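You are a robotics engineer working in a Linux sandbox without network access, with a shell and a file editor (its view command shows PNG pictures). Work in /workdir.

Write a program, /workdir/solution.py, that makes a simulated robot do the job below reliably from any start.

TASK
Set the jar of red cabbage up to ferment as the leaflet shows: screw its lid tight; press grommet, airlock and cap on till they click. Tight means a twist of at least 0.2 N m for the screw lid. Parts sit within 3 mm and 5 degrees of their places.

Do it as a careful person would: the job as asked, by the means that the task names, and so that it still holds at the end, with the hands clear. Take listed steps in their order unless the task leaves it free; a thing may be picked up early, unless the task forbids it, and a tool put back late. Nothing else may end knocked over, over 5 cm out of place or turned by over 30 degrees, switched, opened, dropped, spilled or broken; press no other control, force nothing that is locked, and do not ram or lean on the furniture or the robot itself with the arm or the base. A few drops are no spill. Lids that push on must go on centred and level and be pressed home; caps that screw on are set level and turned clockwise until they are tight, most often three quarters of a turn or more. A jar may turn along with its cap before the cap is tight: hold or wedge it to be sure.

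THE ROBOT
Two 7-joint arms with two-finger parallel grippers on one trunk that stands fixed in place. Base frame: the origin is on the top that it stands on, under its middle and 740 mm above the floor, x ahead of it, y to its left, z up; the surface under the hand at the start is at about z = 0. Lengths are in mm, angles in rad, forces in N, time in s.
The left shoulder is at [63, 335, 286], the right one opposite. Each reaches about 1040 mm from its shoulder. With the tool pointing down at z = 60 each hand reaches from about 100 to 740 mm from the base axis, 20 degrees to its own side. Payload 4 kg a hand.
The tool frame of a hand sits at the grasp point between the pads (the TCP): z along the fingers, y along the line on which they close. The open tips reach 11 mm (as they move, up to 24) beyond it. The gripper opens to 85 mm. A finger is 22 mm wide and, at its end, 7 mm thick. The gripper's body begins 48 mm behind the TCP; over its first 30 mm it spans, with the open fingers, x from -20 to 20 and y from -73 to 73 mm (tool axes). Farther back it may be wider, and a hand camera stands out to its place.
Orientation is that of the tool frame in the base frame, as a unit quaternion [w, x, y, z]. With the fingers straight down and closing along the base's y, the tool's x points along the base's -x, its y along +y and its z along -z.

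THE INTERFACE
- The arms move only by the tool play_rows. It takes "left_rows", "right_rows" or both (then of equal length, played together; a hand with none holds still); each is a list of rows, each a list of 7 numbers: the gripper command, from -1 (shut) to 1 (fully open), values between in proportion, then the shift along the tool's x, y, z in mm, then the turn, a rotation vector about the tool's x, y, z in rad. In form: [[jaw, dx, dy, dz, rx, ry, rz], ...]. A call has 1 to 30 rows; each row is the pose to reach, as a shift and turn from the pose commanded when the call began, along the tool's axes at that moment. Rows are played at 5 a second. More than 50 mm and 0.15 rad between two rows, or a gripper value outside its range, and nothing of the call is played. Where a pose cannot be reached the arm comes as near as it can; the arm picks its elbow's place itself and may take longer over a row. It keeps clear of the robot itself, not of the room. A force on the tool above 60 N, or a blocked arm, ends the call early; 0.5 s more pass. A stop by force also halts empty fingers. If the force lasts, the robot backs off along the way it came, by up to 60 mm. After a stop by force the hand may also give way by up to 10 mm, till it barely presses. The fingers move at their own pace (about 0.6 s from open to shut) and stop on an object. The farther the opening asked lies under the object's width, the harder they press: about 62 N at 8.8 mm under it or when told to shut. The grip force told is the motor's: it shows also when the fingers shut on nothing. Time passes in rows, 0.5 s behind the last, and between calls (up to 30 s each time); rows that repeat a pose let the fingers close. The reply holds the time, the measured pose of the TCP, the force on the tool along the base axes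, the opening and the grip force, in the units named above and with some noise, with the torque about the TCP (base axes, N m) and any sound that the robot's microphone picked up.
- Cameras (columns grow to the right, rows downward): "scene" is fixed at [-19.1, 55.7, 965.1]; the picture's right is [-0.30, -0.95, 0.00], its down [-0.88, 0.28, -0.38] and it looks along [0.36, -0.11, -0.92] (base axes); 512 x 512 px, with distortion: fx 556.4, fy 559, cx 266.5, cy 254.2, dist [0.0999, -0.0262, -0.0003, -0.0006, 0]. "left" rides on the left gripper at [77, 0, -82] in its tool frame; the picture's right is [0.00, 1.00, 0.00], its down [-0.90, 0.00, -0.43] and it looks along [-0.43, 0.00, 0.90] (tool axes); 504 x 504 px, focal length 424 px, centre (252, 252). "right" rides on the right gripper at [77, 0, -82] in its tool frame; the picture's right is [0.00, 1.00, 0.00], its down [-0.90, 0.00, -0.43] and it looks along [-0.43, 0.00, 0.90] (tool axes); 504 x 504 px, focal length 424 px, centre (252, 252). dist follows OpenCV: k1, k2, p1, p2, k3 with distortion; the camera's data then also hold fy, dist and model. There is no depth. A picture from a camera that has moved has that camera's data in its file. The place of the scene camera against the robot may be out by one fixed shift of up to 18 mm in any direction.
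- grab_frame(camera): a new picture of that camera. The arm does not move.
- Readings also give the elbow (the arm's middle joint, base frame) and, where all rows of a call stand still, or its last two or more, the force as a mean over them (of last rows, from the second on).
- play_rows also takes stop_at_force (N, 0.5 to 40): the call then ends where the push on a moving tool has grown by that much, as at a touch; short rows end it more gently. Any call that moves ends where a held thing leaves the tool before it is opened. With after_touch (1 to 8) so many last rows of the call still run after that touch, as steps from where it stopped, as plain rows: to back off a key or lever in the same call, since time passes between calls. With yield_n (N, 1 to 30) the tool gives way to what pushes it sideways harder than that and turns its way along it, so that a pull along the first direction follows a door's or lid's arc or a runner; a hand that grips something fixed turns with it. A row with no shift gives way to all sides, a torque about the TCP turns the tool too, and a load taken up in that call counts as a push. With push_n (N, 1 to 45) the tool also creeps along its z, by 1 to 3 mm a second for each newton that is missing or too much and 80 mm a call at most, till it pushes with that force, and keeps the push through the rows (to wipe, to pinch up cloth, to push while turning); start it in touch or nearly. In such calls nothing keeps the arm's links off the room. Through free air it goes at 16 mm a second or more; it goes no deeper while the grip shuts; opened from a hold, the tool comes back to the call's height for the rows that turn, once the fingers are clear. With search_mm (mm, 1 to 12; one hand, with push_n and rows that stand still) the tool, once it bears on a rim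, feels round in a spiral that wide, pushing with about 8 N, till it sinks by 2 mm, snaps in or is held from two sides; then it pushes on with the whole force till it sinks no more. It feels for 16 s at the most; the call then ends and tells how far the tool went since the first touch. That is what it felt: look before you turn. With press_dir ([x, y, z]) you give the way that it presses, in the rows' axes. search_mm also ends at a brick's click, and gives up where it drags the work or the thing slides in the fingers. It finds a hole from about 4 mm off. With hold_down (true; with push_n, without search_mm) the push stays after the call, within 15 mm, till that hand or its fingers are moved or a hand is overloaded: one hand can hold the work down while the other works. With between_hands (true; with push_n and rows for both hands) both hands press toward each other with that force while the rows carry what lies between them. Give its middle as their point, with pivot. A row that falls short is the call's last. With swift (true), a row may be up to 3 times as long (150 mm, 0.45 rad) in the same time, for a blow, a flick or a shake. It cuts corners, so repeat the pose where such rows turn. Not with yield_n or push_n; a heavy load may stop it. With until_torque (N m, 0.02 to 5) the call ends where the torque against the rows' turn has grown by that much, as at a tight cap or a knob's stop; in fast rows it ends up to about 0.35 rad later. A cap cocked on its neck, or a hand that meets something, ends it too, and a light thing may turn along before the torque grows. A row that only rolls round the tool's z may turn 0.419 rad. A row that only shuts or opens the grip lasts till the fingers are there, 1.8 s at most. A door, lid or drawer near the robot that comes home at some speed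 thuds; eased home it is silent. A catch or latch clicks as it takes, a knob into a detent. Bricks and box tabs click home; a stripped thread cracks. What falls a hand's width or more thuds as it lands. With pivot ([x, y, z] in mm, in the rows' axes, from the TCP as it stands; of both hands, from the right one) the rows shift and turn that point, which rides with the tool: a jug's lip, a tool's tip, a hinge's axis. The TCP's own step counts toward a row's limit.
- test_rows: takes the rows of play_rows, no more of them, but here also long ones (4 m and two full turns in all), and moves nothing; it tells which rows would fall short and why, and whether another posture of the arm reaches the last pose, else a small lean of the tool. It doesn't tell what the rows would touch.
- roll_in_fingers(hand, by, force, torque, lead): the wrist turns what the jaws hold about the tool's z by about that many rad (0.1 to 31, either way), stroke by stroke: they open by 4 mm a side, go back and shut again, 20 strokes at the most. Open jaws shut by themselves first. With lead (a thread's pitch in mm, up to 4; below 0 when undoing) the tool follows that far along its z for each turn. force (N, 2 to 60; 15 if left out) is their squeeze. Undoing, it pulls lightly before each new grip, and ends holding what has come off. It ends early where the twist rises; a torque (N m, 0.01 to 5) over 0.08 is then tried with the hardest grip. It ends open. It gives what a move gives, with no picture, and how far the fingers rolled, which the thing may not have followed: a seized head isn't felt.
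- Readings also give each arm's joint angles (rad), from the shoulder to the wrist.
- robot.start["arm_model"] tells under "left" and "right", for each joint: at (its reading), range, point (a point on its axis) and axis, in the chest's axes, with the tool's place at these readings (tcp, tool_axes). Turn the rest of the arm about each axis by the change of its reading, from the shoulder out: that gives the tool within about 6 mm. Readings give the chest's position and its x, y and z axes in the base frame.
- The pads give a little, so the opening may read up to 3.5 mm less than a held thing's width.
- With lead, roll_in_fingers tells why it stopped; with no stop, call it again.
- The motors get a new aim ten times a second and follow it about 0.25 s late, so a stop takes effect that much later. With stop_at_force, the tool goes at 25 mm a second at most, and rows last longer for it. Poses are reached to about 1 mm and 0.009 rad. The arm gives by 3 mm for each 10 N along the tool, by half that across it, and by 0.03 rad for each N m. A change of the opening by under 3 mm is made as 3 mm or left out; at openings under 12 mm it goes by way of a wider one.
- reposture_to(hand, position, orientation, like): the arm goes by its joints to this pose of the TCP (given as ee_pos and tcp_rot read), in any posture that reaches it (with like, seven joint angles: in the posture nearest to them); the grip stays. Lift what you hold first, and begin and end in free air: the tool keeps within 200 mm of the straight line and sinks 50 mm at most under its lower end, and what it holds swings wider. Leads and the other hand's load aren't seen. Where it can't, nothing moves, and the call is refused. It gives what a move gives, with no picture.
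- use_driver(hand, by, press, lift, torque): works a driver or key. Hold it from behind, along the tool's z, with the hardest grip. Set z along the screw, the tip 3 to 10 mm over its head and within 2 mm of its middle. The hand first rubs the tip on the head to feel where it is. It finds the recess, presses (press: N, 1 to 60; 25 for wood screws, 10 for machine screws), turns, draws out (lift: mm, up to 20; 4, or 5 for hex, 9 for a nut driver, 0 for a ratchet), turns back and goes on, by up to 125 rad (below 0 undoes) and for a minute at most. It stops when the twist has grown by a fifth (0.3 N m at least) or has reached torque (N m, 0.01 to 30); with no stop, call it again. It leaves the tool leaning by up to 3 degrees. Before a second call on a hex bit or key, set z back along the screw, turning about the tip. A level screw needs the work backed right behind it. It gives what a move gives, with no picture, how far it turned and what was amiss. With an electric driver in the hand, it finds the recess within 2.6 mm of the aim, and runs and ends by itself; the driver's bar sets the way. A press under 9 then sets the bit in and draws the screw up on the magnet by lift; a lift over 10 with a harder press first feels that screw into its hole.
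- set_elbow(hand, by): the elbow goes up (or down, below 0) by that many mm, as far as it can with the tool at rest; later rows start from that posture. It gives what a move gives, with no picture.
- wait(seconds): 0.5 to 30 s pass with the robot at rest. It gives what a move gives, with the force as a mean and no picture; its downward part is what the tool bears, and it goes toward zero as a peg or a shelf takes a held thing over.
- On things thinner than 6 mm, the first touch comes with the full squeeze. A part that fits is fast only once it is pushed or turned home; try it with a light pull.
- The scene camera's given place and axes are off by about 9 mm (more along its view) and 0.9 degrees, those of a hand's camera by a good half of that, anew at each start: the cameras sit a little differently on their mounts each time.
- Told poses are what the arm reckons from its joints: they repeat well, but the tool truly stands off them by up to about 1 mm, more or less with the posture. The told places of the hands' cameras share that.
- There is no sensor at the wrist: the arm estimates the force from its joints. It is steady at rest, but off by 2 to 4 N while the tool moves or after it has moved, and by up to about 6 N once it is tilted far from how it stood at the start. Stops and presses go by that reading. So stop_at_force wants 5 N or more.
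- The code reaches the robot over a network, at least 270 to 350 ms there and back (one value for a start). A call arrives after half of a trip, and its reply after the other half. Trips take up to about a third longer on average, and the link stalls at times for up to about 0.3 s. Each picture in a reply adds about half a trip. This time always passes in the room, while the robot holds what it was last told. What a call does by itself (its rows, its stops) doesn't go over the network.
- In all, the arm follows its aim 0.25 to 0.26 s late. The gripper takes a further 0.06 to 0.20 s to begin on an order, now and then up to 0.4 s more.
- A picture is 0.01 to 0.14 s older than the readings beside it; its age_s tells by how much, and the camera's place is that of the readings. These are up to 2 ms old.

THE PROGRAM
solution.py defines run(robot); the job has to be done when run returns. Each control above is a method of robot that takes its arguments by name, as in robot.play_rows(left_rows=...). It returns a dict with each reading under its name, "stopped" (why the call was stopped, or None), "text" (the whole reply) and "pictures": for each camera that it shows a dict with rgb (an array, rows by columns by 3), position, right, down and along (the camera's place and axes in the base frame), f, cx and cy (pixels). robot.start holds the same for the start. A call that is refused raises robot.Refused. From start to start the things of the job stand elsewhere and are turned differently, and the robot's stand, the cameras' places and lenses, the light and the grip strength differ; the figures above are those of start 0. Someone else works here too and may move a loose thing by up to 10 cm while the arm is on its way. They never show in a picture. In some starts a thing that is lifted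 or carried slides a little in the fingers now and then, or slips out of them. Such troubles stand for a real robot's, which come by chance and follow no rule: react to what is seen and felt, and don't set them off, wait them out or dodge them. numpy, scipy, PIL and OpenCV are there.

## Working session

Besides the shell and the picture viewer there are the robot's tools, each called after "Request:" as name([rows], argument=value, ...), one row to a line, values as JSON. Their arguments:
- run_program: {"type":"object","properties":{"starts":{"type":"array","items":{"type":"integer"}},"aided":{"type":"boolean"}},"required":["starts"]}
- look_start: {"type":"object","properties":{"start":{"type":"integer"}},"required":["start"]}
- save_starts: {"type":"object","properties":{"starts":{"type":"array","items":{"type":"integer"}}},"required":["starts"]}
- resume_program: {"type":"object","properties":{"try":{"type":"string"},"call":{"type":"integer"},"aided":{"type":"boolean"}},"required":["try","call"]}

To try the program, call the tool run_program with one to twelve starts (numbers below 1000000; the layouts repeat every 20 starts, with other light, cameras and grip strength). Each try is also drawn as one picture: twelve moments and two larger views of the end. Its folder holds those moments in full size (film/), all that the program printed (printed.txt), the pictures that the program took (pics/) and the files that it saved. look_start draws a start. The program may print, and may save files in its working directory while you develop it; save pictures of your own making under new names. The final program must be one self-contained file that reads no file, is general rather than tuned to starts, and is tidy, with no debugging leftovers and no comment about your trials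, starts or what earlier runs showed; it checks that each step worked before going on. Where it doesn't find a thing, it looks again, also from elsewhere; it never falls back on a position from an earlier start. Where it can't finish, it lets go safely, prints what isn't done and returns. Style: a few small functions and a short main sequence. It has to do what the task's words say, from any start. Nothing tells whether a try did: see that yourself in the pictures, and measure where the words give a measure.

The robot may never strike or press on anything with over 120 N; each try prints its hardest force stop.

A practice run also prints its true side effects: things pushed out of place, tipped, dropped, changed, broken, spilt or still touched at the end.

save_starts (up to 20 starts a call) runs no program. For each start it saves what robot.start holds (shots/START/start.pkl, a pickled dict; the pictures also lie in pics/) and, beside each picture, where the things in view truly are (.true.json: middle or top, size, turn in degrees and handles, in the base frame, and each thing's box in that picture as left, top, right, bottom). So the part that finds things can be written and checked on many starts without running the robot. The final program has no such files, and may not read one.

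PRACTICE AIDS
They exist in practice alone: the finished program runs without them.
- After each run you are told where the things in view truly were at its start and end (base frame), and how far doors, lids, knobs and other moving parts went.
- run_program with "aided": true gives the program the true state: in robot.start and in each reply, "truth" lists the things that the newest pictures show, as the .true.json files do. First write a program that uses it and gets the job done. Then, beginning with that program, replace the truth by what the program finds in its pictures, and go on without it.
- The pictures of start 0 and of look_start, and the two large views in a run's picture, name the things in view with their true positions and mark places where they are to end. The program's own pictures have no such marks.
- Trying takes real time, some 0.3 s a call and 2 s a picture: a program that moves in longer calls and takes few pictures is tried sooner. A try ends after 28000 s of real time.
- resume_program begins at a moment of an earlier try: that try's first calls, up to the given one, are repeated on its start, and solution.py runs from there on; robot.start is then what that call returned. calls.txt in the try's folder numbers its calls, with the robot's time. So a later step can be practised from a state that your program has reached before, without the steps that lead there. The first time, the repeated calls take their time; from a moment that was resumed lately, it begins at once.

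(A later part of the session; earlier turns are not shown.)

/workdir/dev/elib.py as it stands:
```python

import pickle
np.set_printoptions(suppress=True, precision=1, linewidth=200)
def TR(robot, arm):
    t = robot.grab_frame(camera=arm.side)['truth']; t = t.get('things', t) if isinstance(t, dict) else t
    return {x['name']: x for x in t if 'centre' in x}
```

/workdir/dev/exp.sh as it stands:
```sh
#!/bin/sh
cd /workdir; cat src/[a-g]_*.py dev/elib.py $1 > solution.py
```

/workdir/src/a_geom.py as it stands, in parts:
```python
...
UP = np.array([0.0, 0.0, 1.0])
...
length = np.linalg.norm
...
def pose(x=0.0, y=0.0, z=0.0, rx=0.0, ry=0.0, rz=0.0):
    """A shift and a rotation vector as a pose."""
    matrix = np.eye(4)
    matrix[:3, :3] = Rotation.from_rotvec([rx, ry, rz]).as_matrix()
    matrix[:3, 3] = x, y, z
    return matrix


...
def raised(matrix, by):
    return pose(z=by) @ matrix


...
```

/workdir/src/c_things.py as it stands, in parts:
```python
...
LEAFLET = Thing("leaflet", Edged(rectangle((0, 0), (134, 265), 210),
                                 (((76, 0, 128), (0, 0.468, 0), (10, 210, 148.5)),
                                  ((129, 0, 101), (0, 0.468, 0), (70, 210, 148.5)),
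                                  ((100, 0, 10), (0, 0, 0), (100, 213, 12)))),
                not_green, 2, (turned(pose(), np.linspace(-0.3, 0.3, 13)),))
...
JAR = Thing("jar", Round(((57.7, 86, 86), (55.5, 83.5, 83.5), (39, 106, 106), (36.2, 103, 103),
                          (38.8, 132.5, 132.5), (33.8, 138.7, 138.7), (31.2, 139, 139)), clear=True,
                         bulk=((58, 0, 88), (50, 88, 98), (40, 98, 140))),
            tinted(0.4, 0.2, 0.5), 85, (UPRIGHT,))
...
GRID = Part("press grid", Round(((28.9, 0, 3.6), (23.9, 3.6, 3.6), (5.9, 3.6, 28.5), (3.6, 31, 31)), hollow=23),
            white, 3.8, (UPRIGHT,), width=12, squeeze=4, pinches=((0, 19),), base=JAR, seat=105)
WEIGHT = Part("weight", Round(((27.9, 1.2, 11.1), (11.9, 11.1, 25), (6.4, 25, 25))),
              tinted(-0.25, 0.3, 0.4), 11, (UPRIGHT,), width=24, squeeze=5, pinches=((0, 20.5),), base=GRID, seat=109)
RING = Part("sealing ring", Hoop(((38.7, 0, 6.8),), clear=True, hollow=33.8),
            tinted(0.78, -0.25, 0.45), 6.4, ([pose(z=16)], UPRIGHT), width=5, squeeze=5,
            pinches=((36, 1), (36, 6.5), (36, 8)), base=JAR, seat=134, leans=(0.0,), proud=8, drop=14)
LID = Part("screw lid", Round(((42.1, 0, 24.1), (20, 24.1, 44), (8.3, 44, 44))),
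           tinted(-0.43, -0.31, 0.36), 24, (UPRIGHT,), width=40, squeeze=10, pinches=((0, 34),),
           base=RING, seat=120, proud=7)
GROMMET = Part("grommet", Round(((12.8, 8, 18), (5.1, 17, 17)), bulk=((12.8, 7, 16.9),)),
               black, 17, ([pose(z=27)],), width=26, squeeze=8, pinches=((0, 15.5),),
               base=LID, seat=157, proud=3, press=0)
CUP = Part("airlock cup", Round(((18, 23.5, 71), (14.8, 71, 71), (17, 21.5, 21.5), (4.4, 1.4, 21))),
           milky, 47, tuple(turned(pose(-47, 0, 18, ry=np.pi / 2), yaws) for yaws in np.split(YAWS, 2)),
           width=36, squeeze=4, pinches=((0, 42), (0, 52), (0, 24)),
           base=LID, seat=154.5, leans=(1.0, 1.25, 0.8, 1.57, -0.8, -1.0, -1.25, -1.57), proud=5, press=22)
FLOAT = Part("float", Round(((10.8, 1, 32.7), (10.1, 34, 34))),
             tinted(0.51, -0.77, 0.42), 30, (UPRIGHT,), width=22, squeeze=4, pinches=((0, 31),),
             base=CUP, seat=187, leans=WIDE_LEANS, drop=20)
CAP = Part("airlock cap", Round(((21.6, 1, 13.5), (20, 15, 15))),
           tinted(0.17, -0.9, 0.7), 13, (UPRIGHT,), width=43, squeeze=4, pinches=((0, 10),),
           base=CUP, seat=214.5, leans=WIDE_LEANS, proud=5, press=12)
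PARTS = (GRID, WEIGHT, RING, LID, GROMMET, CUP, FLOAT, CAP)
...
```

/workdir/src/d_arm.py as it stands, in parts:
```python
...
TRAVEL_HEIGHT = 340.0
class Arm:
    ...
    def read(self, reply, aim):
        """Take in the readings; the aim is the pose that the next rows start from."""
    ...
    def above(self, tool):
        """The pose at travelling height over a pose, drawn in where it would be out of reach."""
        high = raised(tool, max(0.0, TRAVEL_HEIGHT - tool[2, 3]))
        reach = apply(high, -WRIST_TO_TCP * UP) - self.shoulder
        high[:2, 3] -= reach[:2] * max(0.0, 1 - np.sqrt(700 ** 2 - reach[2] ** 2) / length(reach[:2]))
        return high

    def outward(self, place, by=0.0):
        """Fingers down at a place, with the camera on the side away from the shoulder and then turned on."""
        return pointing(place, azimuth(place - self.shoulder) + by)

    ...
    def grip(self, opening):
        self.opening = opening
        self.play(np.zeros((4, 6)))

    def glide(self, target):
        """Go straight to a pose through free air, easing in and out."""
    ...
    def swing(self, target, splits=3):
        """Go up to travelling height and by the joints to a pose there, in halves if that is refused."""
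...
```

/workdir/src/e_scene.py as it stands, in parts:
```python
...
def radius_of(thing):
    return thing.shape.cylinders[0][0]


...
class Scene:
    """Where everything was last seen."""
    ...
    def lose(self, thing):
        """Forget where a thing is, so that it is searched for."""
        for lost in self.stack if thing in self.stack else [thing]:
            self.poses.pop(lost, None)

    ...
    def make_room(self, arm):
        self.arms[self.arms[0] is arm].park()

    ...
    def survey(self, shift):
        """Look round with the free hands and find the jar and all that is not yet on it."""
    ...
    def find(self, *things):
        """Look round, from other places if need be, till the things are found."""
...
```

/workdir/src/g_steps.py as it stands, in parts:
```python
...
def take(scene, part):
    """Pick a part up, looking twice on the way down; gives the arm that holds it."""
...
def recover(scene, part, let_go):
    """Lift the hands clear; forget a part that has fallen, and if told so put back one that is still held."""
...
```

View /workdir/runs/045_start14/film.png

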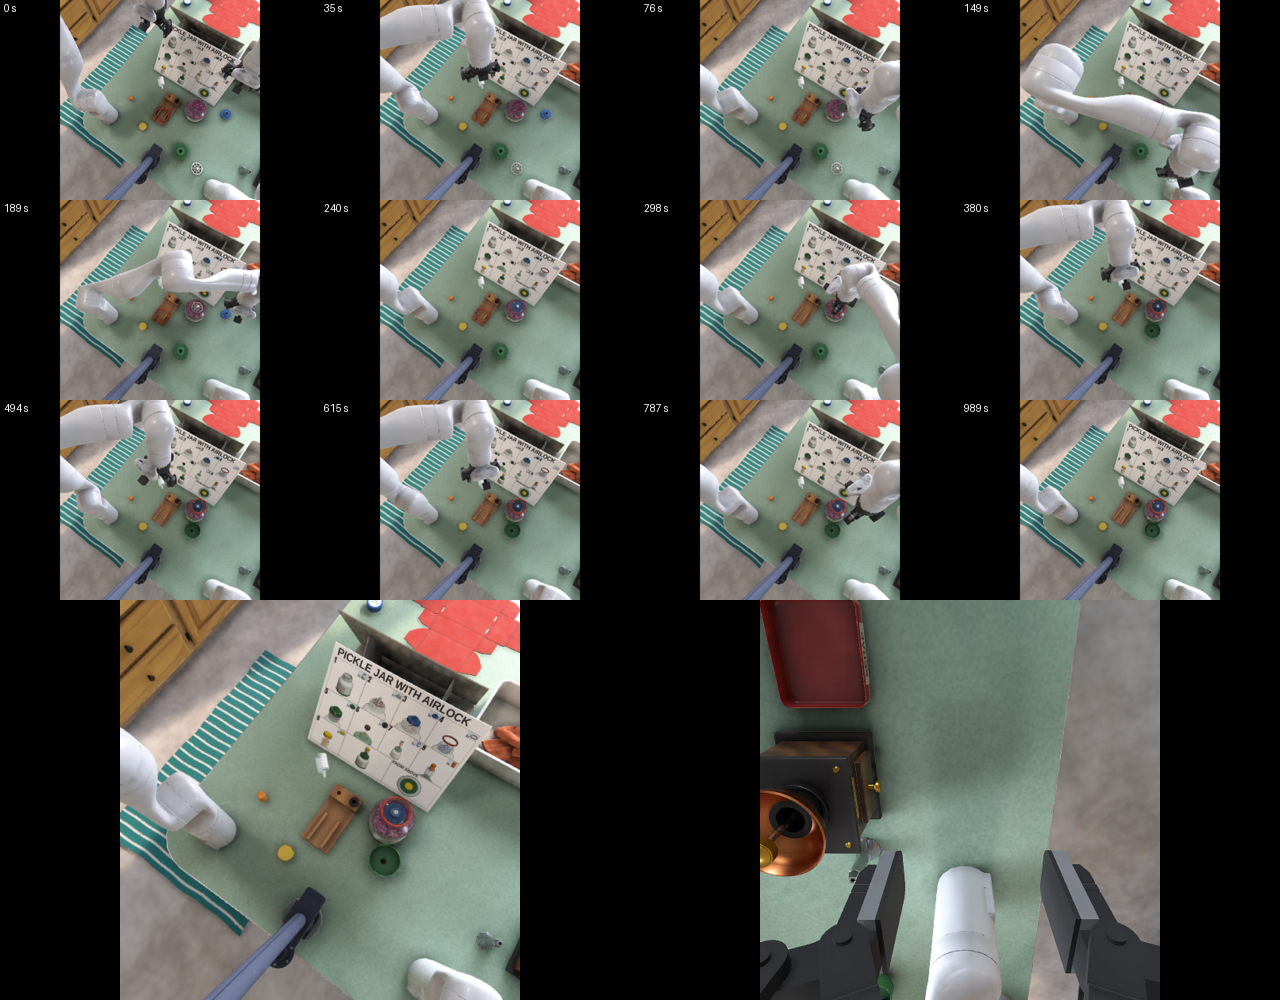

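```bash
cd /workdir && grep -a -B7 -A1 '!!' runs/045_start16/log.txt | cut -c1-190; grep -a "grommet" runs/045_start16/log.txt | sed -n 8,20p | cut -c1-150; echo; grep -a -B1 '!!' runs/045_start17/log.txt | cut -c1-160; echo; grep -a -B9 '!!' runs/045_start15/log.txt | cut -c1-170
```

```text
198   528 fit pic39 grommet 0.90 moved [ 0.1 -0.3  0. ] tilt 0.0 err [-0.4 -0.8  0. ] true [370.0, 73.0, 36.0] tilt 0
199   530    . play r [369.7  72.2  87.6] F [-0.2 -0.4  1.3] Tz 0.1 w 40.3 g0 q [-0.   0.6]   
200   532    . play r [369.5  72.4  59.4] F [ 0.   0.2 -0.2] Tz 0.1 w 40.3 g0 q [-0.   0.6] stop  
201   535    . play r [369.6  72.4  60.1] F [0.  0.  0.5] Tz 0.13 w 22.4 g16 q [-0.   0.6]   the held thing left the tool; the co
202   536    . play r [368.9  72.   99.3] F [ 0.7 -0.6 -0.1] Tz -0.03 w 18.2 g0 q [-0.   0.6]   the held thing left the tool; the co
203   538    . play r [369.9  71.9 149.6] F [ 0.3 -0.2 -0.3] Tz 0.11 w 18.2 g0 q [-0.1  0.6]   
203   538 >> set_on  right grommet
203   538 !! set_on it slipped out of the fingers
204   540    . play r [369.5  71.9 210.3] F [ 0.7 -0.2  0.5] Tz -0.03 w 18.2 g0 q [-0.1  0.6]   
233   625 >> take  grommet
237   662 fit pic52 grommet 0.95 moved [0.6 0.5 0. ] tilt 0.0 err [-0.4 -1.6  0. ] true [369.0, 73.0, 36.0] tilt 0
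239   665 fit pic53 grommet 0.98 moved [0.  0.4 0. ] tilt 0.0 err [-0.4 -1.2  0. ] true [369.0, 73.0, 36.0] tilt 0
243   674 >> set_on  left grommet
244   674 fit pic54 grommet 0.78/78/79 moved [-0.   0.7  0.7] tilt 0.0 err [-0.2 -0.6  0.9] true [368.0, 73.0, 126.0] tilt 0
247   679 fit pic55 grommet 0.78/77/79 moved [-0.  -0.3 -0.3] tilt 0.0 err [-1.4 -1.1  0.4] true [302.0, -115.0, 250.0] tilt 0
249   682 fit pic56 grommet 0.88/88/89 moved [-0.  -0.4 -0.3] tilt 0.0 err [-0.7 -0.9  0.6] true [300.0, -61.0, 188.0] tilt 0
253   690 >> press  left grommet
253   690 >> inspect  left grommet  
257   703 fit pic57 grommet 0.98/97/98 moved [ 0.6 -1.3  1.2] tilt 0.0 err [-0.3 -2.2  0.7] true [301.0, -60.0, 168.0] tilt 0
266   718 >> inspect  left grommet 
270   724 fit pic58 grommet 1.03/103/103 moved [ 0.7 -0.7  1.2] tilt 0.0 err [-0.5 -1.8  1.2] true [301.0, -60.0, 166.0] tilt 0

275   701 fit pic53 float 0.00 moved [1.  0.4 0. ] tilt 0.0 err [-45.8 -46.7   0. ] true [209.0, 294.0, 17.0] tilt 0
275   701 !! take the float is not where it was

206   554 fit pic41 grommet 0.73/73/74 moved [ 0.1 -0.3 -0.4] tilt 0.0 err [0.6 0.3 0.6] true [335.0, -96.0, 250.0] tilt 0
206   554 fit pic41 screw lid 0.76 moved [0.6 0.1 0. ] tilt 0.0 err [0.7 0.7 0. ] true [320.0, -43.0, 142.0] tilt 0
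207   557    . play r [320.7 -42.2 213. ] F [-1.  -0.1  1. ] Tz 0.24 w 24.5 g33 q [-0.  1.]   
208   557 fit pic42 grommet 0.68/67/70 moved [ 0.  -0.   0.1] tilt 0.0 err [ 0.8 -0.5 -0.1] true [321.0, -42.0, 189.0] tilt 0
208   557 fit pic42 screw lid 0.44 moved [ 0.1 -0.5  0. ] tilt 0.0 err [0.8 0.2 0. ] true [320.0, -43.0, 142.0] tilt 0
209   558    . play r [320.7 -42.2 211. ] F [-1.1  0.2  1.7] Tz 0.18 w 24.8 g35 q [-0.  1.]   
210   561    . play r [320.8 -42.6 197.6] F [-0.9  0.5  1.7] Tz 0.11 w 24.8 g35 q [-0.  1.] stop  the force on the tool changed by as 
211   562    . play r [320.7 -42.8 197.6] F [-0.6  0.   1.5] Tz 0.15 w 24.8 g34 q [-0.  1.] stop  the force on the tool changed by as 
212   580    . play r [320.1 -43.  196.9] F [ 0.6  5.5 10. ] Tz 0.3 w 24.8 g34 q [-0.  1.] push,sear  
212   580 !! set_on it stuck 7 mm too high
```

```bash
cd /workdir && cat > dev/etruth.py <<'EOF'
_TN={'leaflet':'leaflet','drying rest':'drying rest','jar':'jar of red cabbage','press grid':'press grid','weight':'stoneware weight','sealing ring':'sealing ring','screw lid':'screw lid','grommet':'grommet','airlock cup':'airlock cup','float':'float','airlock cap':'airlock cap'}
_MID={'leaflet':(96.5,0,133),'drying rest':(-65,0,17),'jar':(0,0,70),'press grid':(0,0,15.5),'weight':(0,0,12.5),'sealing ring':(0,0,3.2),'screw lid':(0,0,22),'grommet':(0,0,9),'airlock cup':(0,0,35.5),'float':(0,0,17),'airlock cap':(0,0,7.5)}
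PICS=[]
def shot(robot, arm, tag=''):
    r = robot.grab_frame(camera=arm.side); t = r['truth']; t = t.get('things', t) if isinstance(t, dict) else t
    p = dict(r['pictures'][arm.side]); p.update(side=arm.side, p=arm.pose[:3, 3], R=arm.pose[:3, :3], w=float(arm.width), truth=t, tag=tag); PICS.append(p)
    return {x['name']: x for x in t if 'centre' in x}
EOF
cat dev/etruth.py > dev/e36.py; cat >> dev/e36.py <<'EOF'
def run(robot):
    S = Scene(robot); S.find(LEAFLET, JAR, *PARTS)
    for part in (CAP, FLOAT, GROMMET, LID, WEIGHT, GRID, RING, CUP):
        out = []
        for k in range(3):
            try:
                S.grips.clear(); arm = take(S, part)
                h = {GRID: 200, WEIGHT: 205, RING: 215, LID: 225, GROMMET: 235, CUP: 250, FLOAT: 290, CAP: 290}[part] + 35
                top = raised(arm.aim, h - arm.aim[2, 3]); arm.glide(top)
                d = np.r_[np.array([300, top[1, 3] * 1.1]) - top[:2, 3], 0]; d = d / length(d)
                arm.glide(pose(*-40 * d) @ top)
                rows = [[(arm.opening if i < 2 else part.width + 25) / 42.5 - 1, *(d * 20 * (i + 1)) @ top[:3, :3], 0, 0, 0] for i in range(7)]
                r = robot.play_rows(**{arm.side + '_rows': rows}); arm.read(r, np.eye(4)); arm.load = None; arm.opening = 85
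                robot.wait(seconds=4); arm.grip(85)
                t = robot.grab_frame(camera='scene')['truth']; t = t.get('things', t) if isinstance(t, dict) else t
                t = {x['name']: x for x in t if 'centre' in x}; t.update(shot(robot, arm)); x = t.get(_TN[part.name])
                out.append(x and (np.round(np.array(x['centre']) - top[:3, 3] * [1, 1, 0]).tolist(), x['tilt']))
                if not x or x['tilt'] > 3 or part is CUP: S.lose(part); break
                S.poses[part] = pose(*(np.array(x['centre']) - _MID[part.name]))
            except (Trouble, robot.Refused) as e:
                out.append(str(e)); recover(S, part, True); break
        print(part.name, out)
    S.survey(0)
    for a in S.arms:
        S.make_room(a)
        for yaw in np.linspace(-2.6, 2.6, 6):
            a.swing(a.outward(np.array([290., 130 * a.sign, TRAVEL_HEIGHT]), yaw)); shot(robot, a, 'survey')
    pickle.dump(PICS, open('pics.pkl', 'wb'))
EOF
sed -i 's/^    S.survey(0)$//' dev/e36.py; dev/exp.sh dev/e36.py
```

```text
(no output)
```

Request:
run_program(starts=[7,15,13,1], aided=true)

```text
start 7: the program crashed; ended at 553 s after 213 calls; force stops 0; side effects: none; picture: runs/046_start7/film.png
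truly, at the start (base frame, mm): jar of red cabbage middle [332.0, -30.0, 70.0], turned -96.0 degrees; press grid middle [327.0, -224.0, 16.0], turned 162.0 degrees; stoneware weight middle [454.0, -225.0, 13.0], turned 5.0 degrees; sealing ring middle [191.0, 99.0, 19.0], turned -89.0 degrees; float middle [351.0, 204.0, 17.0], turned -148.0 degrees; screw lid middle [161.0, -118.0, 22.0], turned -126.0 degrees; grommet middle [302.0, 75.0, 36.0], turned -89.0 degrees; airlock cup middle [174.0, 239.0, 18.0], turned 97.0 degrees; airlock cap middle [273.0, 218.0, 8.0], turned 98.0 degrees; leaflet middle [529.0, 80.0, 133.0], turned -90.0 degrees; drying rest middle [236.0, 100.0, 17.0], turned -89.0 degrees; leaflet middle [721.0, 130.0, 133.0], turned 90.0 degrees
truly, at the end (base frame, mm): jar of red cabbage middle [332.0, -30.0, 70.0], turned -96.0 degrees; press grid middle [297.0, -275.0, 16.0], turned 159.0 degrees; stoneware weight middle [434.0, -234.0, 13.0], turned 10.0 degrees; sealing ring middle [232.0, 124.0, 15.0], turned -79.0 degrees; screw lid middle [187.0, -28.0, 22.0], turned -123.0 degrees; grommet middle [344.0, 46.0, 11.0], turned -81.0 degrees; airlock cup middle [174.0, 239.0, 18.0], turned 97.0 degrees; airlock cap middle [317.0, 255.0, 8.0], turned 162.0 degrees; drying rest middle [236.0, 100.0, 17.0], turned -88.0 degrees; leaflet middle [529.0, 80.0, 133.0], turned -90.0 degrees
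e screw lid is not where it was']
weight [([-21.0, -9.0, 13.0], 0), 'the arm fell short']
press grid [([-25.0, -6.0, 16.0], 0), ([-2.0, -29.0, 16.0], 0), ([-3.0, -18.0, 16.0], 0)]
sealing ring [([46.0, 7.0, 19.0], 0), ([29.0, -18.0, 15.0], 6)]
Traceback (most recent call last):
  File "solution.py", line 1208, in run
    S.grips.clear(); arm = take(S, part)
                           ~~~~^^^^^^^^^
  File "solution.py", line 878, in take
    arm, hold, tool = plan_grip(scene, part)
                      ~~~~~~~~~^^^^^^^^^^^^^
  File "solution.py", line 831, in plan_grip
    settings = takings and approaches(arm, scene.seat(part), hold, part.width + 8, by_jar)
                                           ~~~~~~~~~~^^^^^^
  File "solution.py", line 646, in seat
    return pose(*self.poses[part.base][:2, 3], part.seat)
                 ~~~~~~~~~~^^^^^^^^^^^
KeyError: Part(name='screw lid', shape=Round(cylinders=((42.1, 0, 24.1), (20, 24.1, 44), (8.3, 44, 44)), clear=False, bulk=(), hollow=-1.0), colour=<function tinted.<locals>.<lambda> at 0x7f33d071fc40>, face=24, attitudes=([array([[1., 0., 0., 0.],
       [0., 1., 0., 0.],
       [0., 0., 1., 0.],
       [0., 0., 0., 1.]])],), seat=120, width=40, squeeze=10, pinches=((0, 34),), base=Part(name='sealing ring', shape=Hoop(cylinders=((38.7, 0, 6.8),), clear=True, bulk=(), hollow=33.8), colour=<function tinted.<locals>.<lambda> at 0x7f33d071fba0>, face=6.4, attitudes=([array([[ 1.,  0.,  0.,  0.],
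       [ 0.,  1.,  0.,  0.],
       [ 0.,  0.,  1., 16.],
       [ 0.,  0.,  0.,  1.]])], [array([[1., 0., 0., 0.],
       [0., 1., 0., 0.],
       [0., 0., 1., 0.],
       [0., 0., 0., 1.]])]), seat=134, width=5, squeeze=5, pinches=((36, 1), (36, 6.5), (36, 8)), base=Thing(name='jar', shape=Round(cylinders=((57.7, 86, 86), (55.5, 83.5, 83.5), (39, 106, 106), (36.2, 103, 103), (38.8, 132.5, 132.5), (33.8, 138.7, 138.7), (31.2, 139, 139)), clear=True, bulk=((58, 0, 88), (50, 88, 98), (40, 98, 140)), hollow=-1.0), colour=<function tinted.<locals>.<lambda> at 0x7f33d071fb00>, face=85, attitudes=([array([[1., 0., 0., 0.],
       [0., 1., 0., 0.],
       [0., 0., 1., 0.],
       [0., 0., 0., 1.]])],), seat=0.0), leans=(0.0,), proud=8, drop=14, press=None), leans=(0.0, -0.25, 0.25), proud=7, drop=0.0, press=None)

start 15: the program crashed; ended at 604 s after 244 calls; force stops 0; side effects: pickle float on the floor; pickle weight was dropped, not set down; picture: runs/046_start15/film.png
truly, at the start (base frame, mm): jar of red cabbage middle [318.0, -42.0, 70.0], turned -92.0 degrees; press grid middle [363.0, -284.0, 16.0], turned -21.0 degrees; stoneware weight middle [176.0, -82.0, 13.0], turned 8.0 degrees; sealing ring middle [197.0, 103.0, 19.0], turned -77.0 degrees; float middle [227.0, 341.0, 17.0], turned -160.0 degrees; screw lid middle [197.0, -258.0, 22.0], turned 76.0 degrees; grommet middle [310.0, 101.0, 36.0], turned -77.0 degrees; airlock cup middle [266.0, 305.0, 18.0], turned -82.0 degrees; airlock cap middle [314.0, 226.0, 8.0], turned -90.0 degrees; leaflet middle [529.0, 80.0, 133.0], turned -90.0 degrees; drying rest middle [241.0, 113.0, 17.0], turned -77.0 degrees
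truly, at the end (base frame, mm): jar of red cabbage middle [318.0, -42.0, 70.0], turned -92.0 degrees; press grid middle [340.0, -277.0, 13.0], turned 159.0 degrees; stoneware weight middle [159.0, -142.0, 13.0], turned -34.0 degrees; sealing ring middle [215.0, 99.0, 18.0], turned -89.0 degrees; screw lid middle [269.0, -293.0, 22.0], turned 76.0 degrees; grommet middle [231.0, 199.0, 12.0], turned 10.0 degrees; airlock cup middle [264.0, 304.0, 18.0], turned -172.0 degrees; airlock cap middle [255.0, 238.0, 8.0], turned -49.0 degrees; drying rest middle [241.0, 113.0, 17.0], turned -77.0 degrees; leaflet middle [529.0, 80.0, 133.0], turned -90.0 degrees
screw lid is not where it was']
weight [([35.0, 2.0, 13.0], 0), ([36.0, -3.0, 13.0], 0), ([-76.0, -55.0, 13.0], 0)]
press grid [([-12.0, 2.0, 16.0], 0), ([-9.0, -8.0, 16.0], 0), ([-2.0, 15.0, 13.0], 133)]
sealing ring [([52.0, 5.0, 18.0], 11)]
Traceback (most recent call last):
  File "solution.py", line 1208, in run
    S.grips.clear(); arm = take(S, part)
                           ~~~~^^^^^^^^^
  File "solution.py", line 878, in take
    arm, hold, tool = plan_grip(scene, part)
                      ~~~~~~~~~^^^^^^^^^^^^^
  File "solution.py", line 831, in plan_grip
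    settings = takings and approaches(arm, scene.seat(part), hold, part.width + 8, by_jar)
                                           ~~~~~~~~~~^^^^^^
  File "solution.py", line 646, in seat
    return pose(*self.poses[part.base][:2, 3], part.seat)
                 ~~~~~~~~~~^^^^^^^^^^^
KeyError: Part(name='screw lid', shape=Round(cylinders=((42.1, 0, 24.1), (20, 24.1, 44), (8.3, 44, 44)), clear=False, bulk=(), hollow=-1.0), colour=<function tinted.<locals>.<lambda> at 0x7f5ba1577c40>, face=24, attitudes=([array([[1., 0., 0., 0.],
       [0., 1., 0., 0.],
       [0., 0., 1., 0.],
       [0., 0., 0., 1.]])],), seat=120, width=40, squeeze=10, pinches=((0, 34),), base=Part(name='sealing ring', shape=Hoop(cylinders=((38.7, 0, 6.8),), clear=True, bulk=(), hollow=33.8), colour=<function tinted.<locals>.<lambda> at 0x7f5ba1577ba0>, face=6.4, attitudes=([array([[ 1.,  0.,  0.,  0.],
       [ 0.,  1.,  0.,  0.],
       [ 0.,  0.,  1., 16.],
       [ 0.,  0.,  0.,  1.]])], [array([[1., 0., 0., 0.],
       [0., 1., 0., 0.],
       [0., 0., 1., 0.],
       [0., 0., 0., 1.]])]), seat=134, width=5, squeeze=5, pinches=((36, 1), (36, 6.5), (36, 8)), base=Thing(name='jar', shape=Round(cylinders=((57.7, 86, 86), (55.5, 83.5, 83.5), (39, 106, 106), (36.2, 103, 103), (38.8, 132.5, 132.5), (33.8, 138.7, 138.7), (31.2, 139, 139)), clear=True, bulk=((58, 0, 88), (50, 88, 98), (40, 98, 140)), hollow=-1.0), colour=<function tinted.<locals>.<lambda> at 0x7f5ba1577b00>, face=85, attitudes=([array([[1., 0., 0., 0.],
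       [0., 1., 0., 0.],
       [0., 0., 1., 0.],
       [0., 0., 0., 1.]])],), seat=0.0), leans=(0.0,), proud=8, drop=14, press=None), leans=(0.0, -0.25, 0.25), proud=7, drop=0.0, press=None)

start 13: the program crashed; ended at 468 s after 188 calls; force stops 0; side effects: pickle ring on the floor; picture: runs/046_start13/film.png
truly, at the start (base frame, mm): jar of red cabbage middle [278.0, -98.0, 70.0], turned -90.0 degrees; press grid middle [291.0, -205.0, 16.0], turned -93.0 degrees; stoneware weight middle [127.0, -58.0, 13.0], turned 61.0 degrees; sealing ring middle [238.0, 49.0, 19.0], turned -88.0 degrees; float middle [216.0, 220.0, 17.0], turned -10.0 degrees; screw lid middle [329.0, -359.0, 22.0], turned -29.0 degrees; grommet middle [349.0, 26.0, 36.0], turned -88.0 degrees; airlock cup middle [369.0, 127.0, 18.0], turned 158.0 degrees; airlock cap middle [280.0, 273.0, 8.0], turned 170.0 degrees; leaflet middle [507.0, 38.0, 133.0], turned -88.0 degrees; drying rest middle [283.0, 51.0, 17.0], turned -88.0 degrees; leaflet middle [721.0, 80.0, 133.0], turned 90.0 degrees
truly, at the end (base frame, mm): jar of red cabbage middle [278.0, -98.0, 70.0], turned -90.0 degrees; press grid middle [297.0, -268.0, 16.0], turned -104.0 degrees; stoneware weight middle [146.0, -53.0, 22.0], turned 62.0 degrees; float middle [220.0, 225.0, 11.0], turned -65.0 degrees; screw lid middle [388.0, -445.0, 22.0], turned 111.0 degrees; grommet middle [166.0, -28.0, 9.0], turned 33.0 degrees; airlock cup middle [369.0, 127.0, 18.0], turned 158.0 degrees; airlock cap middle [303.0, 278.0, 8.0], turned -1.0 degrees; leaflet middle [507.0, 38.0, 133.0], turned -88.0 degrees; copper hopper middle [255.0, -590.0, 144.0], turned -90.0 degrees; drying rest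 middle [283.0, 51.0, 17.0], turned -88.0 degrees; coffee mill middle [255.0, -590.0, 103.0], turned -90.0 degrees; grounds drawer middle [237.0, -590.0, 44.0], turned -90.0 degrees; scrap tray middle [240.0, -755.0, 14.0], turned -90.0 degrees; new burr middle [220.0, -460.0, 41.0], turned -90.0 degrees
)]
screw lid [([54.0, -84.0, 22.0], 180)]
weight [([19.0, 5.0, 22.0], 22)]
press grid [([9.0, -17.0, 16.0], 0), ([-2.0, -22.0, 16.0], 0), ([-2.0, -22.0, 16.0], 0)]
sealing ring [([175.0, 4.0, 247.0], 1), 'the sealing ring is not where it was']
Traceback (most recent call last):
  File "solution.py", line 1208, in run
    S.grips.clear(); arm = take(S, part)
                           ~~~~^^^^^^^^^
  File "solution.py", line 878, in take
    arm, hold, tool = plan_grip(scene, part)
                      ~~~~~~~~~^^^^^^^^^^^^^
  File "solution.py", line 831, in plan_grip
    settings = takings and approaches(arm, scene.seat(part), hold, part.width + 8, by_jar)
                                           ~~~~~~~~~~^^^^^^
  File "solution.py", line 646, in seat
    return pose(*self.poses[part.base][:2, 3], part.seat)
                 ~~~~~~~~~~^^^^^^^^^^^
KeyError: Part(name='screw lid', shape=Round(cylinders=((42.1, 0, 24.1), (20, 24.1, 44), (8.3, 44, 44)), clear=False, bulk=(), hollow=-1.0), colour=<function tinted.<locals>.<lambda> at 0x7f99799c7c40>, face=24, attitudes=([array([[1., 0., 0., 0.],
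       [0., 1., 0., 0.],
       [0., 0., 1., 0.],
       [0., 0., 0., 1.]])],), seat=120, width=40, squeeze=10, pinches=((0, 34),), base=Part(name='sealing ring', shape=Hoop(cylinders=((38.7, 0, 6.8),), clear=True, bulk=(), hollow=33.8), colour=<function tinted.<locals>.<lambda> at 0x7f99799c7ba0>, face=6.4, attitudes=([array([[ 1.,  0.,  0.,  0.],
       [ 0.,  1.,  0.,  0.],
       [ 0.,  0.,  1., 16.],
       [ 0.,  0.,  0.,  1.]])], [array([[1., 0., 0., 0.],
       [0., 1., 0., 0.],
       [0., 0., 1., 0.],
       [0., 0., 0., 1.]])]), seat=134, width=5, squeeze=5, pinches=((36, 1), (36, 6.5), (36, 8)), base=Thing(name='jar', shape=Round(cylinders=((57.7, 86, 86), (55.5, 83.5, 83.5), (39, 106, 106), (36.2, 103, 103), (38.8, 132.5, 132.5), (33.8, 138.7, 138.7), (31.2, 139, 139)), clear=True, bulk=((58, 0, 88), (50, 88, 98), (40, 98, 140)), hollow=-1.0), colour=<function tinted.<locals>.<lambda> at 0x7f99799c7b00>, face=85, attitudes=([array([[1., 0., 0., 0.],
       [0., 1., 0., 0.],
       [0., 0., 1., 0.],
       [0., 0., 0., 1.]])],), seat=0.0), leans=(0.0,), proud=8, drop=14, press=None), leans=(0.0, -0.25, 0.25), proud=7, drop=0.0, press=None)

start 1: the program crashed; ended at 532 s after 204 calls; force stops 0; side effects: pickle ring is still touched; picture: runs/046_start1/film.png
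truly, at the start (base frame, mm): jar of red cabbage middle [280.0, -29.0, 70.0], turned -88.0 degrees; press grid middle [355.0, -247.0, 16.0], turned -90.0 degrees; stoneware weight middle [181.0, -161.0, 13.0], turned -171.0 degrees; sealing ring middle [260.0, 100.0, 19.0], turned -90.0 degrees; float middle [182.0, 239.0, 17.0], turned 13.0 degrees; screw lid middle [226.0, -281.0, 22.0], turned 58.0 degrees; grommet middle [370.0, 73.0, 36.0], turned -90.0 degrees; airlock cup middle [247.0, 191.0, 18.0], turned 142.0 degrees; airlock cap middle [134.0, -26.0, 8.0], turned -89.0 degrees; leaflet middle [529.0, 80.0, 133.0], turned -90.0 degrees; drying rest middle [305.0, 100.0, 17.0], turned -90.0 degrees; leaflet middle [721.0, 130.0, 133.0], turned 90.0 degrees
truly, at the end (base frame, mm): 
 [([31.0, -0.0, 8.0], 0), ([32.0, 1.0, 8.0], 0), ([2.0, -11.0, 8.0], 180)]
float [([-234.0, -186.0, 11.0], 89)]
grommet [([-51.0, 14.0, 17.0], 180)]
screw lid [([94.0, -92.0, 22.0], 0), None]
weight [None]
press grid [None]
sealing ring [None]
Traceback (most recent call last):
  File "solution.py", line 1208, in run
    S.grips.clear(); arm = take(S, part)
                           ~~~~^^^^^^^^^
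  File "solution.py", line 878, in take
    arm, hold, tool = plan_grip(scene, part)
                      ~~~~~~~~~^^^^^^^^^^^^^
  File "solution.py", line 831, in plan_grip
    settings = takings and approaches(arm, scene.seat(part), hold, part.width + 8, by_jar)
                                           ~~~~~~~~~~^^^^^^
  File "solution.py", line 646, in seat
    return pose(*self.poses[part.base][:2, 3], part.seat)
                 ~~~~~~~~~~^^^^^^^^^^^
KeyError: Part(name='screw lid', shape=Round(cylinders=((42.1, 0, 24.1), (20, 24.1, 44), (8.3, 44, 44)), clear=False, bulk=(), hollow=-1.0), colour=<function tinted.<locals>.<lambda> at 0x7f523863bc40>, face=24, attitudes=([array([[1., 0., 0., 0.],
       [0., 1., 0., 0.],
       [0., 0., 1., 0.],
       [0., 0., 0., 1.]])],), seat=120, width=40, squeeze=10, pinches=((0, 34),), base=Part(name='sealing ring', shape=Hoop(cylinders=((38.7, 0, 6.8),), clear=True, bulk=(), hollow=33.8), colour=<function tinted.<locals>.<lambda> at 0x7f523863bba0>, face=6.4, attitudes=([array([[ 1.,  0.,  0.,  0.],
       [ 0.,  1.,  0.,  0.],
       [ 0.,  0.,  1., 16.],
       [ 0.,  0.,  0.,  1.]])], [array([[1., 0., 0., 0.],
       [0., 1., 0., 0.],
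       [0., 0., 1., 0.],
       [0., 0., 0., 1.]])]), seat=134, width=5, squeeze=5, pinches=((36, 1), (36, 6.5), (36, 8)), base=Thing(name='jar', shape=Round(cylinders=((57.7, 86, 86), (55.5, 83.5, 83.5), (39, 106, 106), (36.2, 103, 103), (38.8, 132.5, 132.5), (33.8, 138.7, 138.7), (31.2, 139, 139)), clear=True, bulk=((58, 0, 88), (50, 88, 98), (40, 98, 140)), hollow=-1.0), colour=<function tinted.<locals>.<lambda> at 0x7f523863bb00>, face=85, attitudes=([array([[1., 0., 0., 0.],
       [0., 1., 0., 0.],
       [0., 0., 1., 0.],
       [0., 0., 0., 1.]])],), seat=0.0), leans=(0.0,), proud=8, drop=14, press=None), leans=(0.0, -0.25, 0.25), proud=7, drop=0.0, press=None)
```

```bash
cd /workdir && for s in 7 15 13 1; do echo == $s; grep -a "^[a-z].* \[" runs/046_start$s/printed.txt | cut -c1-200; done; ls runs/046_start7/pics | wc -l; ls runs/046_start7/pics | tail -5; cat runs/046_start7/pics/$(ls runs/046_start7/pics | tail -2 | head -1) | head -c 600
```

```text
== 7
airlock cap [([43.0, 37.0, 8.0], 180)]
float [([-258.0, 216.0, 11.0], 89)]
grommet [([42.0, -29.0, 11.0], 55)]
screw lid ['the screw lid is not where it was']
weight [([-21.0, -9.0, 13.0], 0), 'the arm fell short']
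press grid [([-25.0, -6.0, 16.0], 0), ([-2.0, -29.0, 16.0], 0), ([-3.0, -18.0, 16.0], 0)]
sealing ring [([46.0, 7.0, 19.0], 0), ([29.0, -18.0, 15.0], 6)]
== 15
airlock cap [([-60.0, 14.0, 8.0], 180)]
float [([292.0, 360.0, -729.0], 89)]
grommet [([-20.0, 15.0, 43.0], 0), ([9.0, 17.0, 43.0], 0), ([-71.0, 66.0, 12.0], 90)]
screw lid ['the screw lid is not where it was']
weight [([35.0, 2.0, 13.0], 0), ([36.0, -3.0, 13.0], 0), ([-76.0, -55.0, 13.0], 0)]
press grid [([-12.0, 2.0, 16.0], 0), ([-9.0, -8.0, 16.0], 0), ([-2.0, 15.0, 13.0], 133)]
sealing ring [([52.0, 5.0, 18.0], 11)]
== 13
airlock cap [([23.0, 6.0, 8.0], 180)]
float [([3.0, 5.0, 11.0], 90)]
grommet [([-188.0, -60.0, 9.0], 180)]
screw lid [([54.0, -84.0, 22.0], 180)]
weight [([19.0, 5.0, 22.0], 22)]
press grid [([9.0, -17.0, 16.0], 0), ([-2.0, -22.0, 16.0], 0), ([-2.0, -22.0, 16.0], 0)]
sealing ring [([175.0, 4.0, 247.0], 1), 'the sealing ring is not where it was']
== 1
airlock cap [([31.0, -0.0, 8.0], 0), ([32.0, 1.0, 8.0], 0), ([2.0, -11.0, 8.0], 180)]
float [([-234.0, -186.0, 11.0], 89)]
grommet [([-51.0, 14.0, 17.0], 180)]
screw lid [([94.0, -92.0, 22.0], 0), None]
weight [None]
press grid [None]
sealing ring [None]
110
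231_right.png
242_scene.json
242_scene.png
243_right.json
243_right.png
{"position": [378.4, 157.1, 331.0], "right": [-0.0015, -1.0, 0.0022], "down": [-0.9033, 0.0022, 0.4291], "along": [-0.4291, -0.0014, -0.9033], "f": 424.0, "cx": 252.0, "cy": 252.0, "age_s": 0.04}
```

```bash
cd /workdir
for s in 7 15 13 1; do echo == $s $(grep wait runs/046_start$s/calls.txt | cut -d' ' -f1); done
cat dev/etruth.py > dev/e37.py; cat >> dev/e37.py <<'EOF'
def run(robot):
    S = Scene(robot); T = {}
    for a in S.arms:
        S.make_room(a); a.grip(85)
        for yaw in np.linspace(-2.6, 2.6, 6):
            a.swing(a.outward(np.array([290., 130 * a.sign, TRAVEL_HEIGHT]), yaw)); T.update(shot(robot, a, 'survey'))
    todo = [p for p in PARTS if p is not CUP and _TN[p.name] in T and T[_TN[p.name]]['tilt'] > 3]
    for p in sorted(todo, key=lambda p: T[_TN[p.name]]['centre'][1]):
        x = T[_TN[p.name]]; c = np.array(x['centre'], float); print(p.name, x)
        a = S.arms[int(c[1] < 0)] if abs(c[1]) < 150 or min(length(c[:2] - b.shoulder[:2]) for b in S.arms) < 260 else S.arms[int(c[1] < 0)]
        if length(c[:2] - a.shoulder[:2]) < 260: a = S.arms[a is S.arms[0]]
        S.make_room(a)
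        for yaw in (-1.2, 0.3, 1.9):
            try:
                t = a.outward(c + 18 * UP, yaw); a.opening = min(85, 2 * radius_of(p) + 14)
                a.swing(a.above(t))
                for h in (100, 45): a.glide(raised(t, h)); shot(robot, a, p.name)
            except (Trouble, robot.Refused) as e: print('  ', e)
    pickle.dump(PICS, open('pics.pkl', 'wb'))
EOF
dev/exp.sh dev/e37.py
```

```text
== 7 42 59 76 102 141 158 175 193 210
== 15 43 61 79 96 113 137 154 171 188 205 223 241
== 13 42 59 76 93 111 128 145 162 180
== 1 43 60 77 95 113 130 148 166 183 201
```

```bash
cd /workdir && ls && wc -l src/*.py && cat build.sh && cat dev/res.sh dev/exp.sh
```

```text
build.sh
dev
log.txt
pics
runs
shots
solution.py
src
start0
tmp
   94 src/a_geom.py
  249 src/b_vision.py
  102 src/c_things.py
  133 src/d_arm.py
  169 src/e_scene.py
  120 src/f_plan.py
  321 src/g_steps.py
 1188 total
#!/bin/sh
# build.sh [dev]  -> solution.py
cd /workdir; cat src/[a-g]_*.py > solution.py
[ "$1" = dev ] && cat dev/log.py >> solution.py
python -c "import ast;ast.parse(open('solution.py').read())" && wc -l solution.py
#!/bin/sh
# res.sh N SKIP : dev build that begins with N parts on the jar and skips the first SKIP parts
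cd /workdir; ./build.sh dev >/dev/null; echo "_resume($1, $2)" >> solution.py; python -c "import solution"
#!/bin/sh
cd /workdir; cat src/[a-g]_*.py dev/elib.py $1 > solution.py
```

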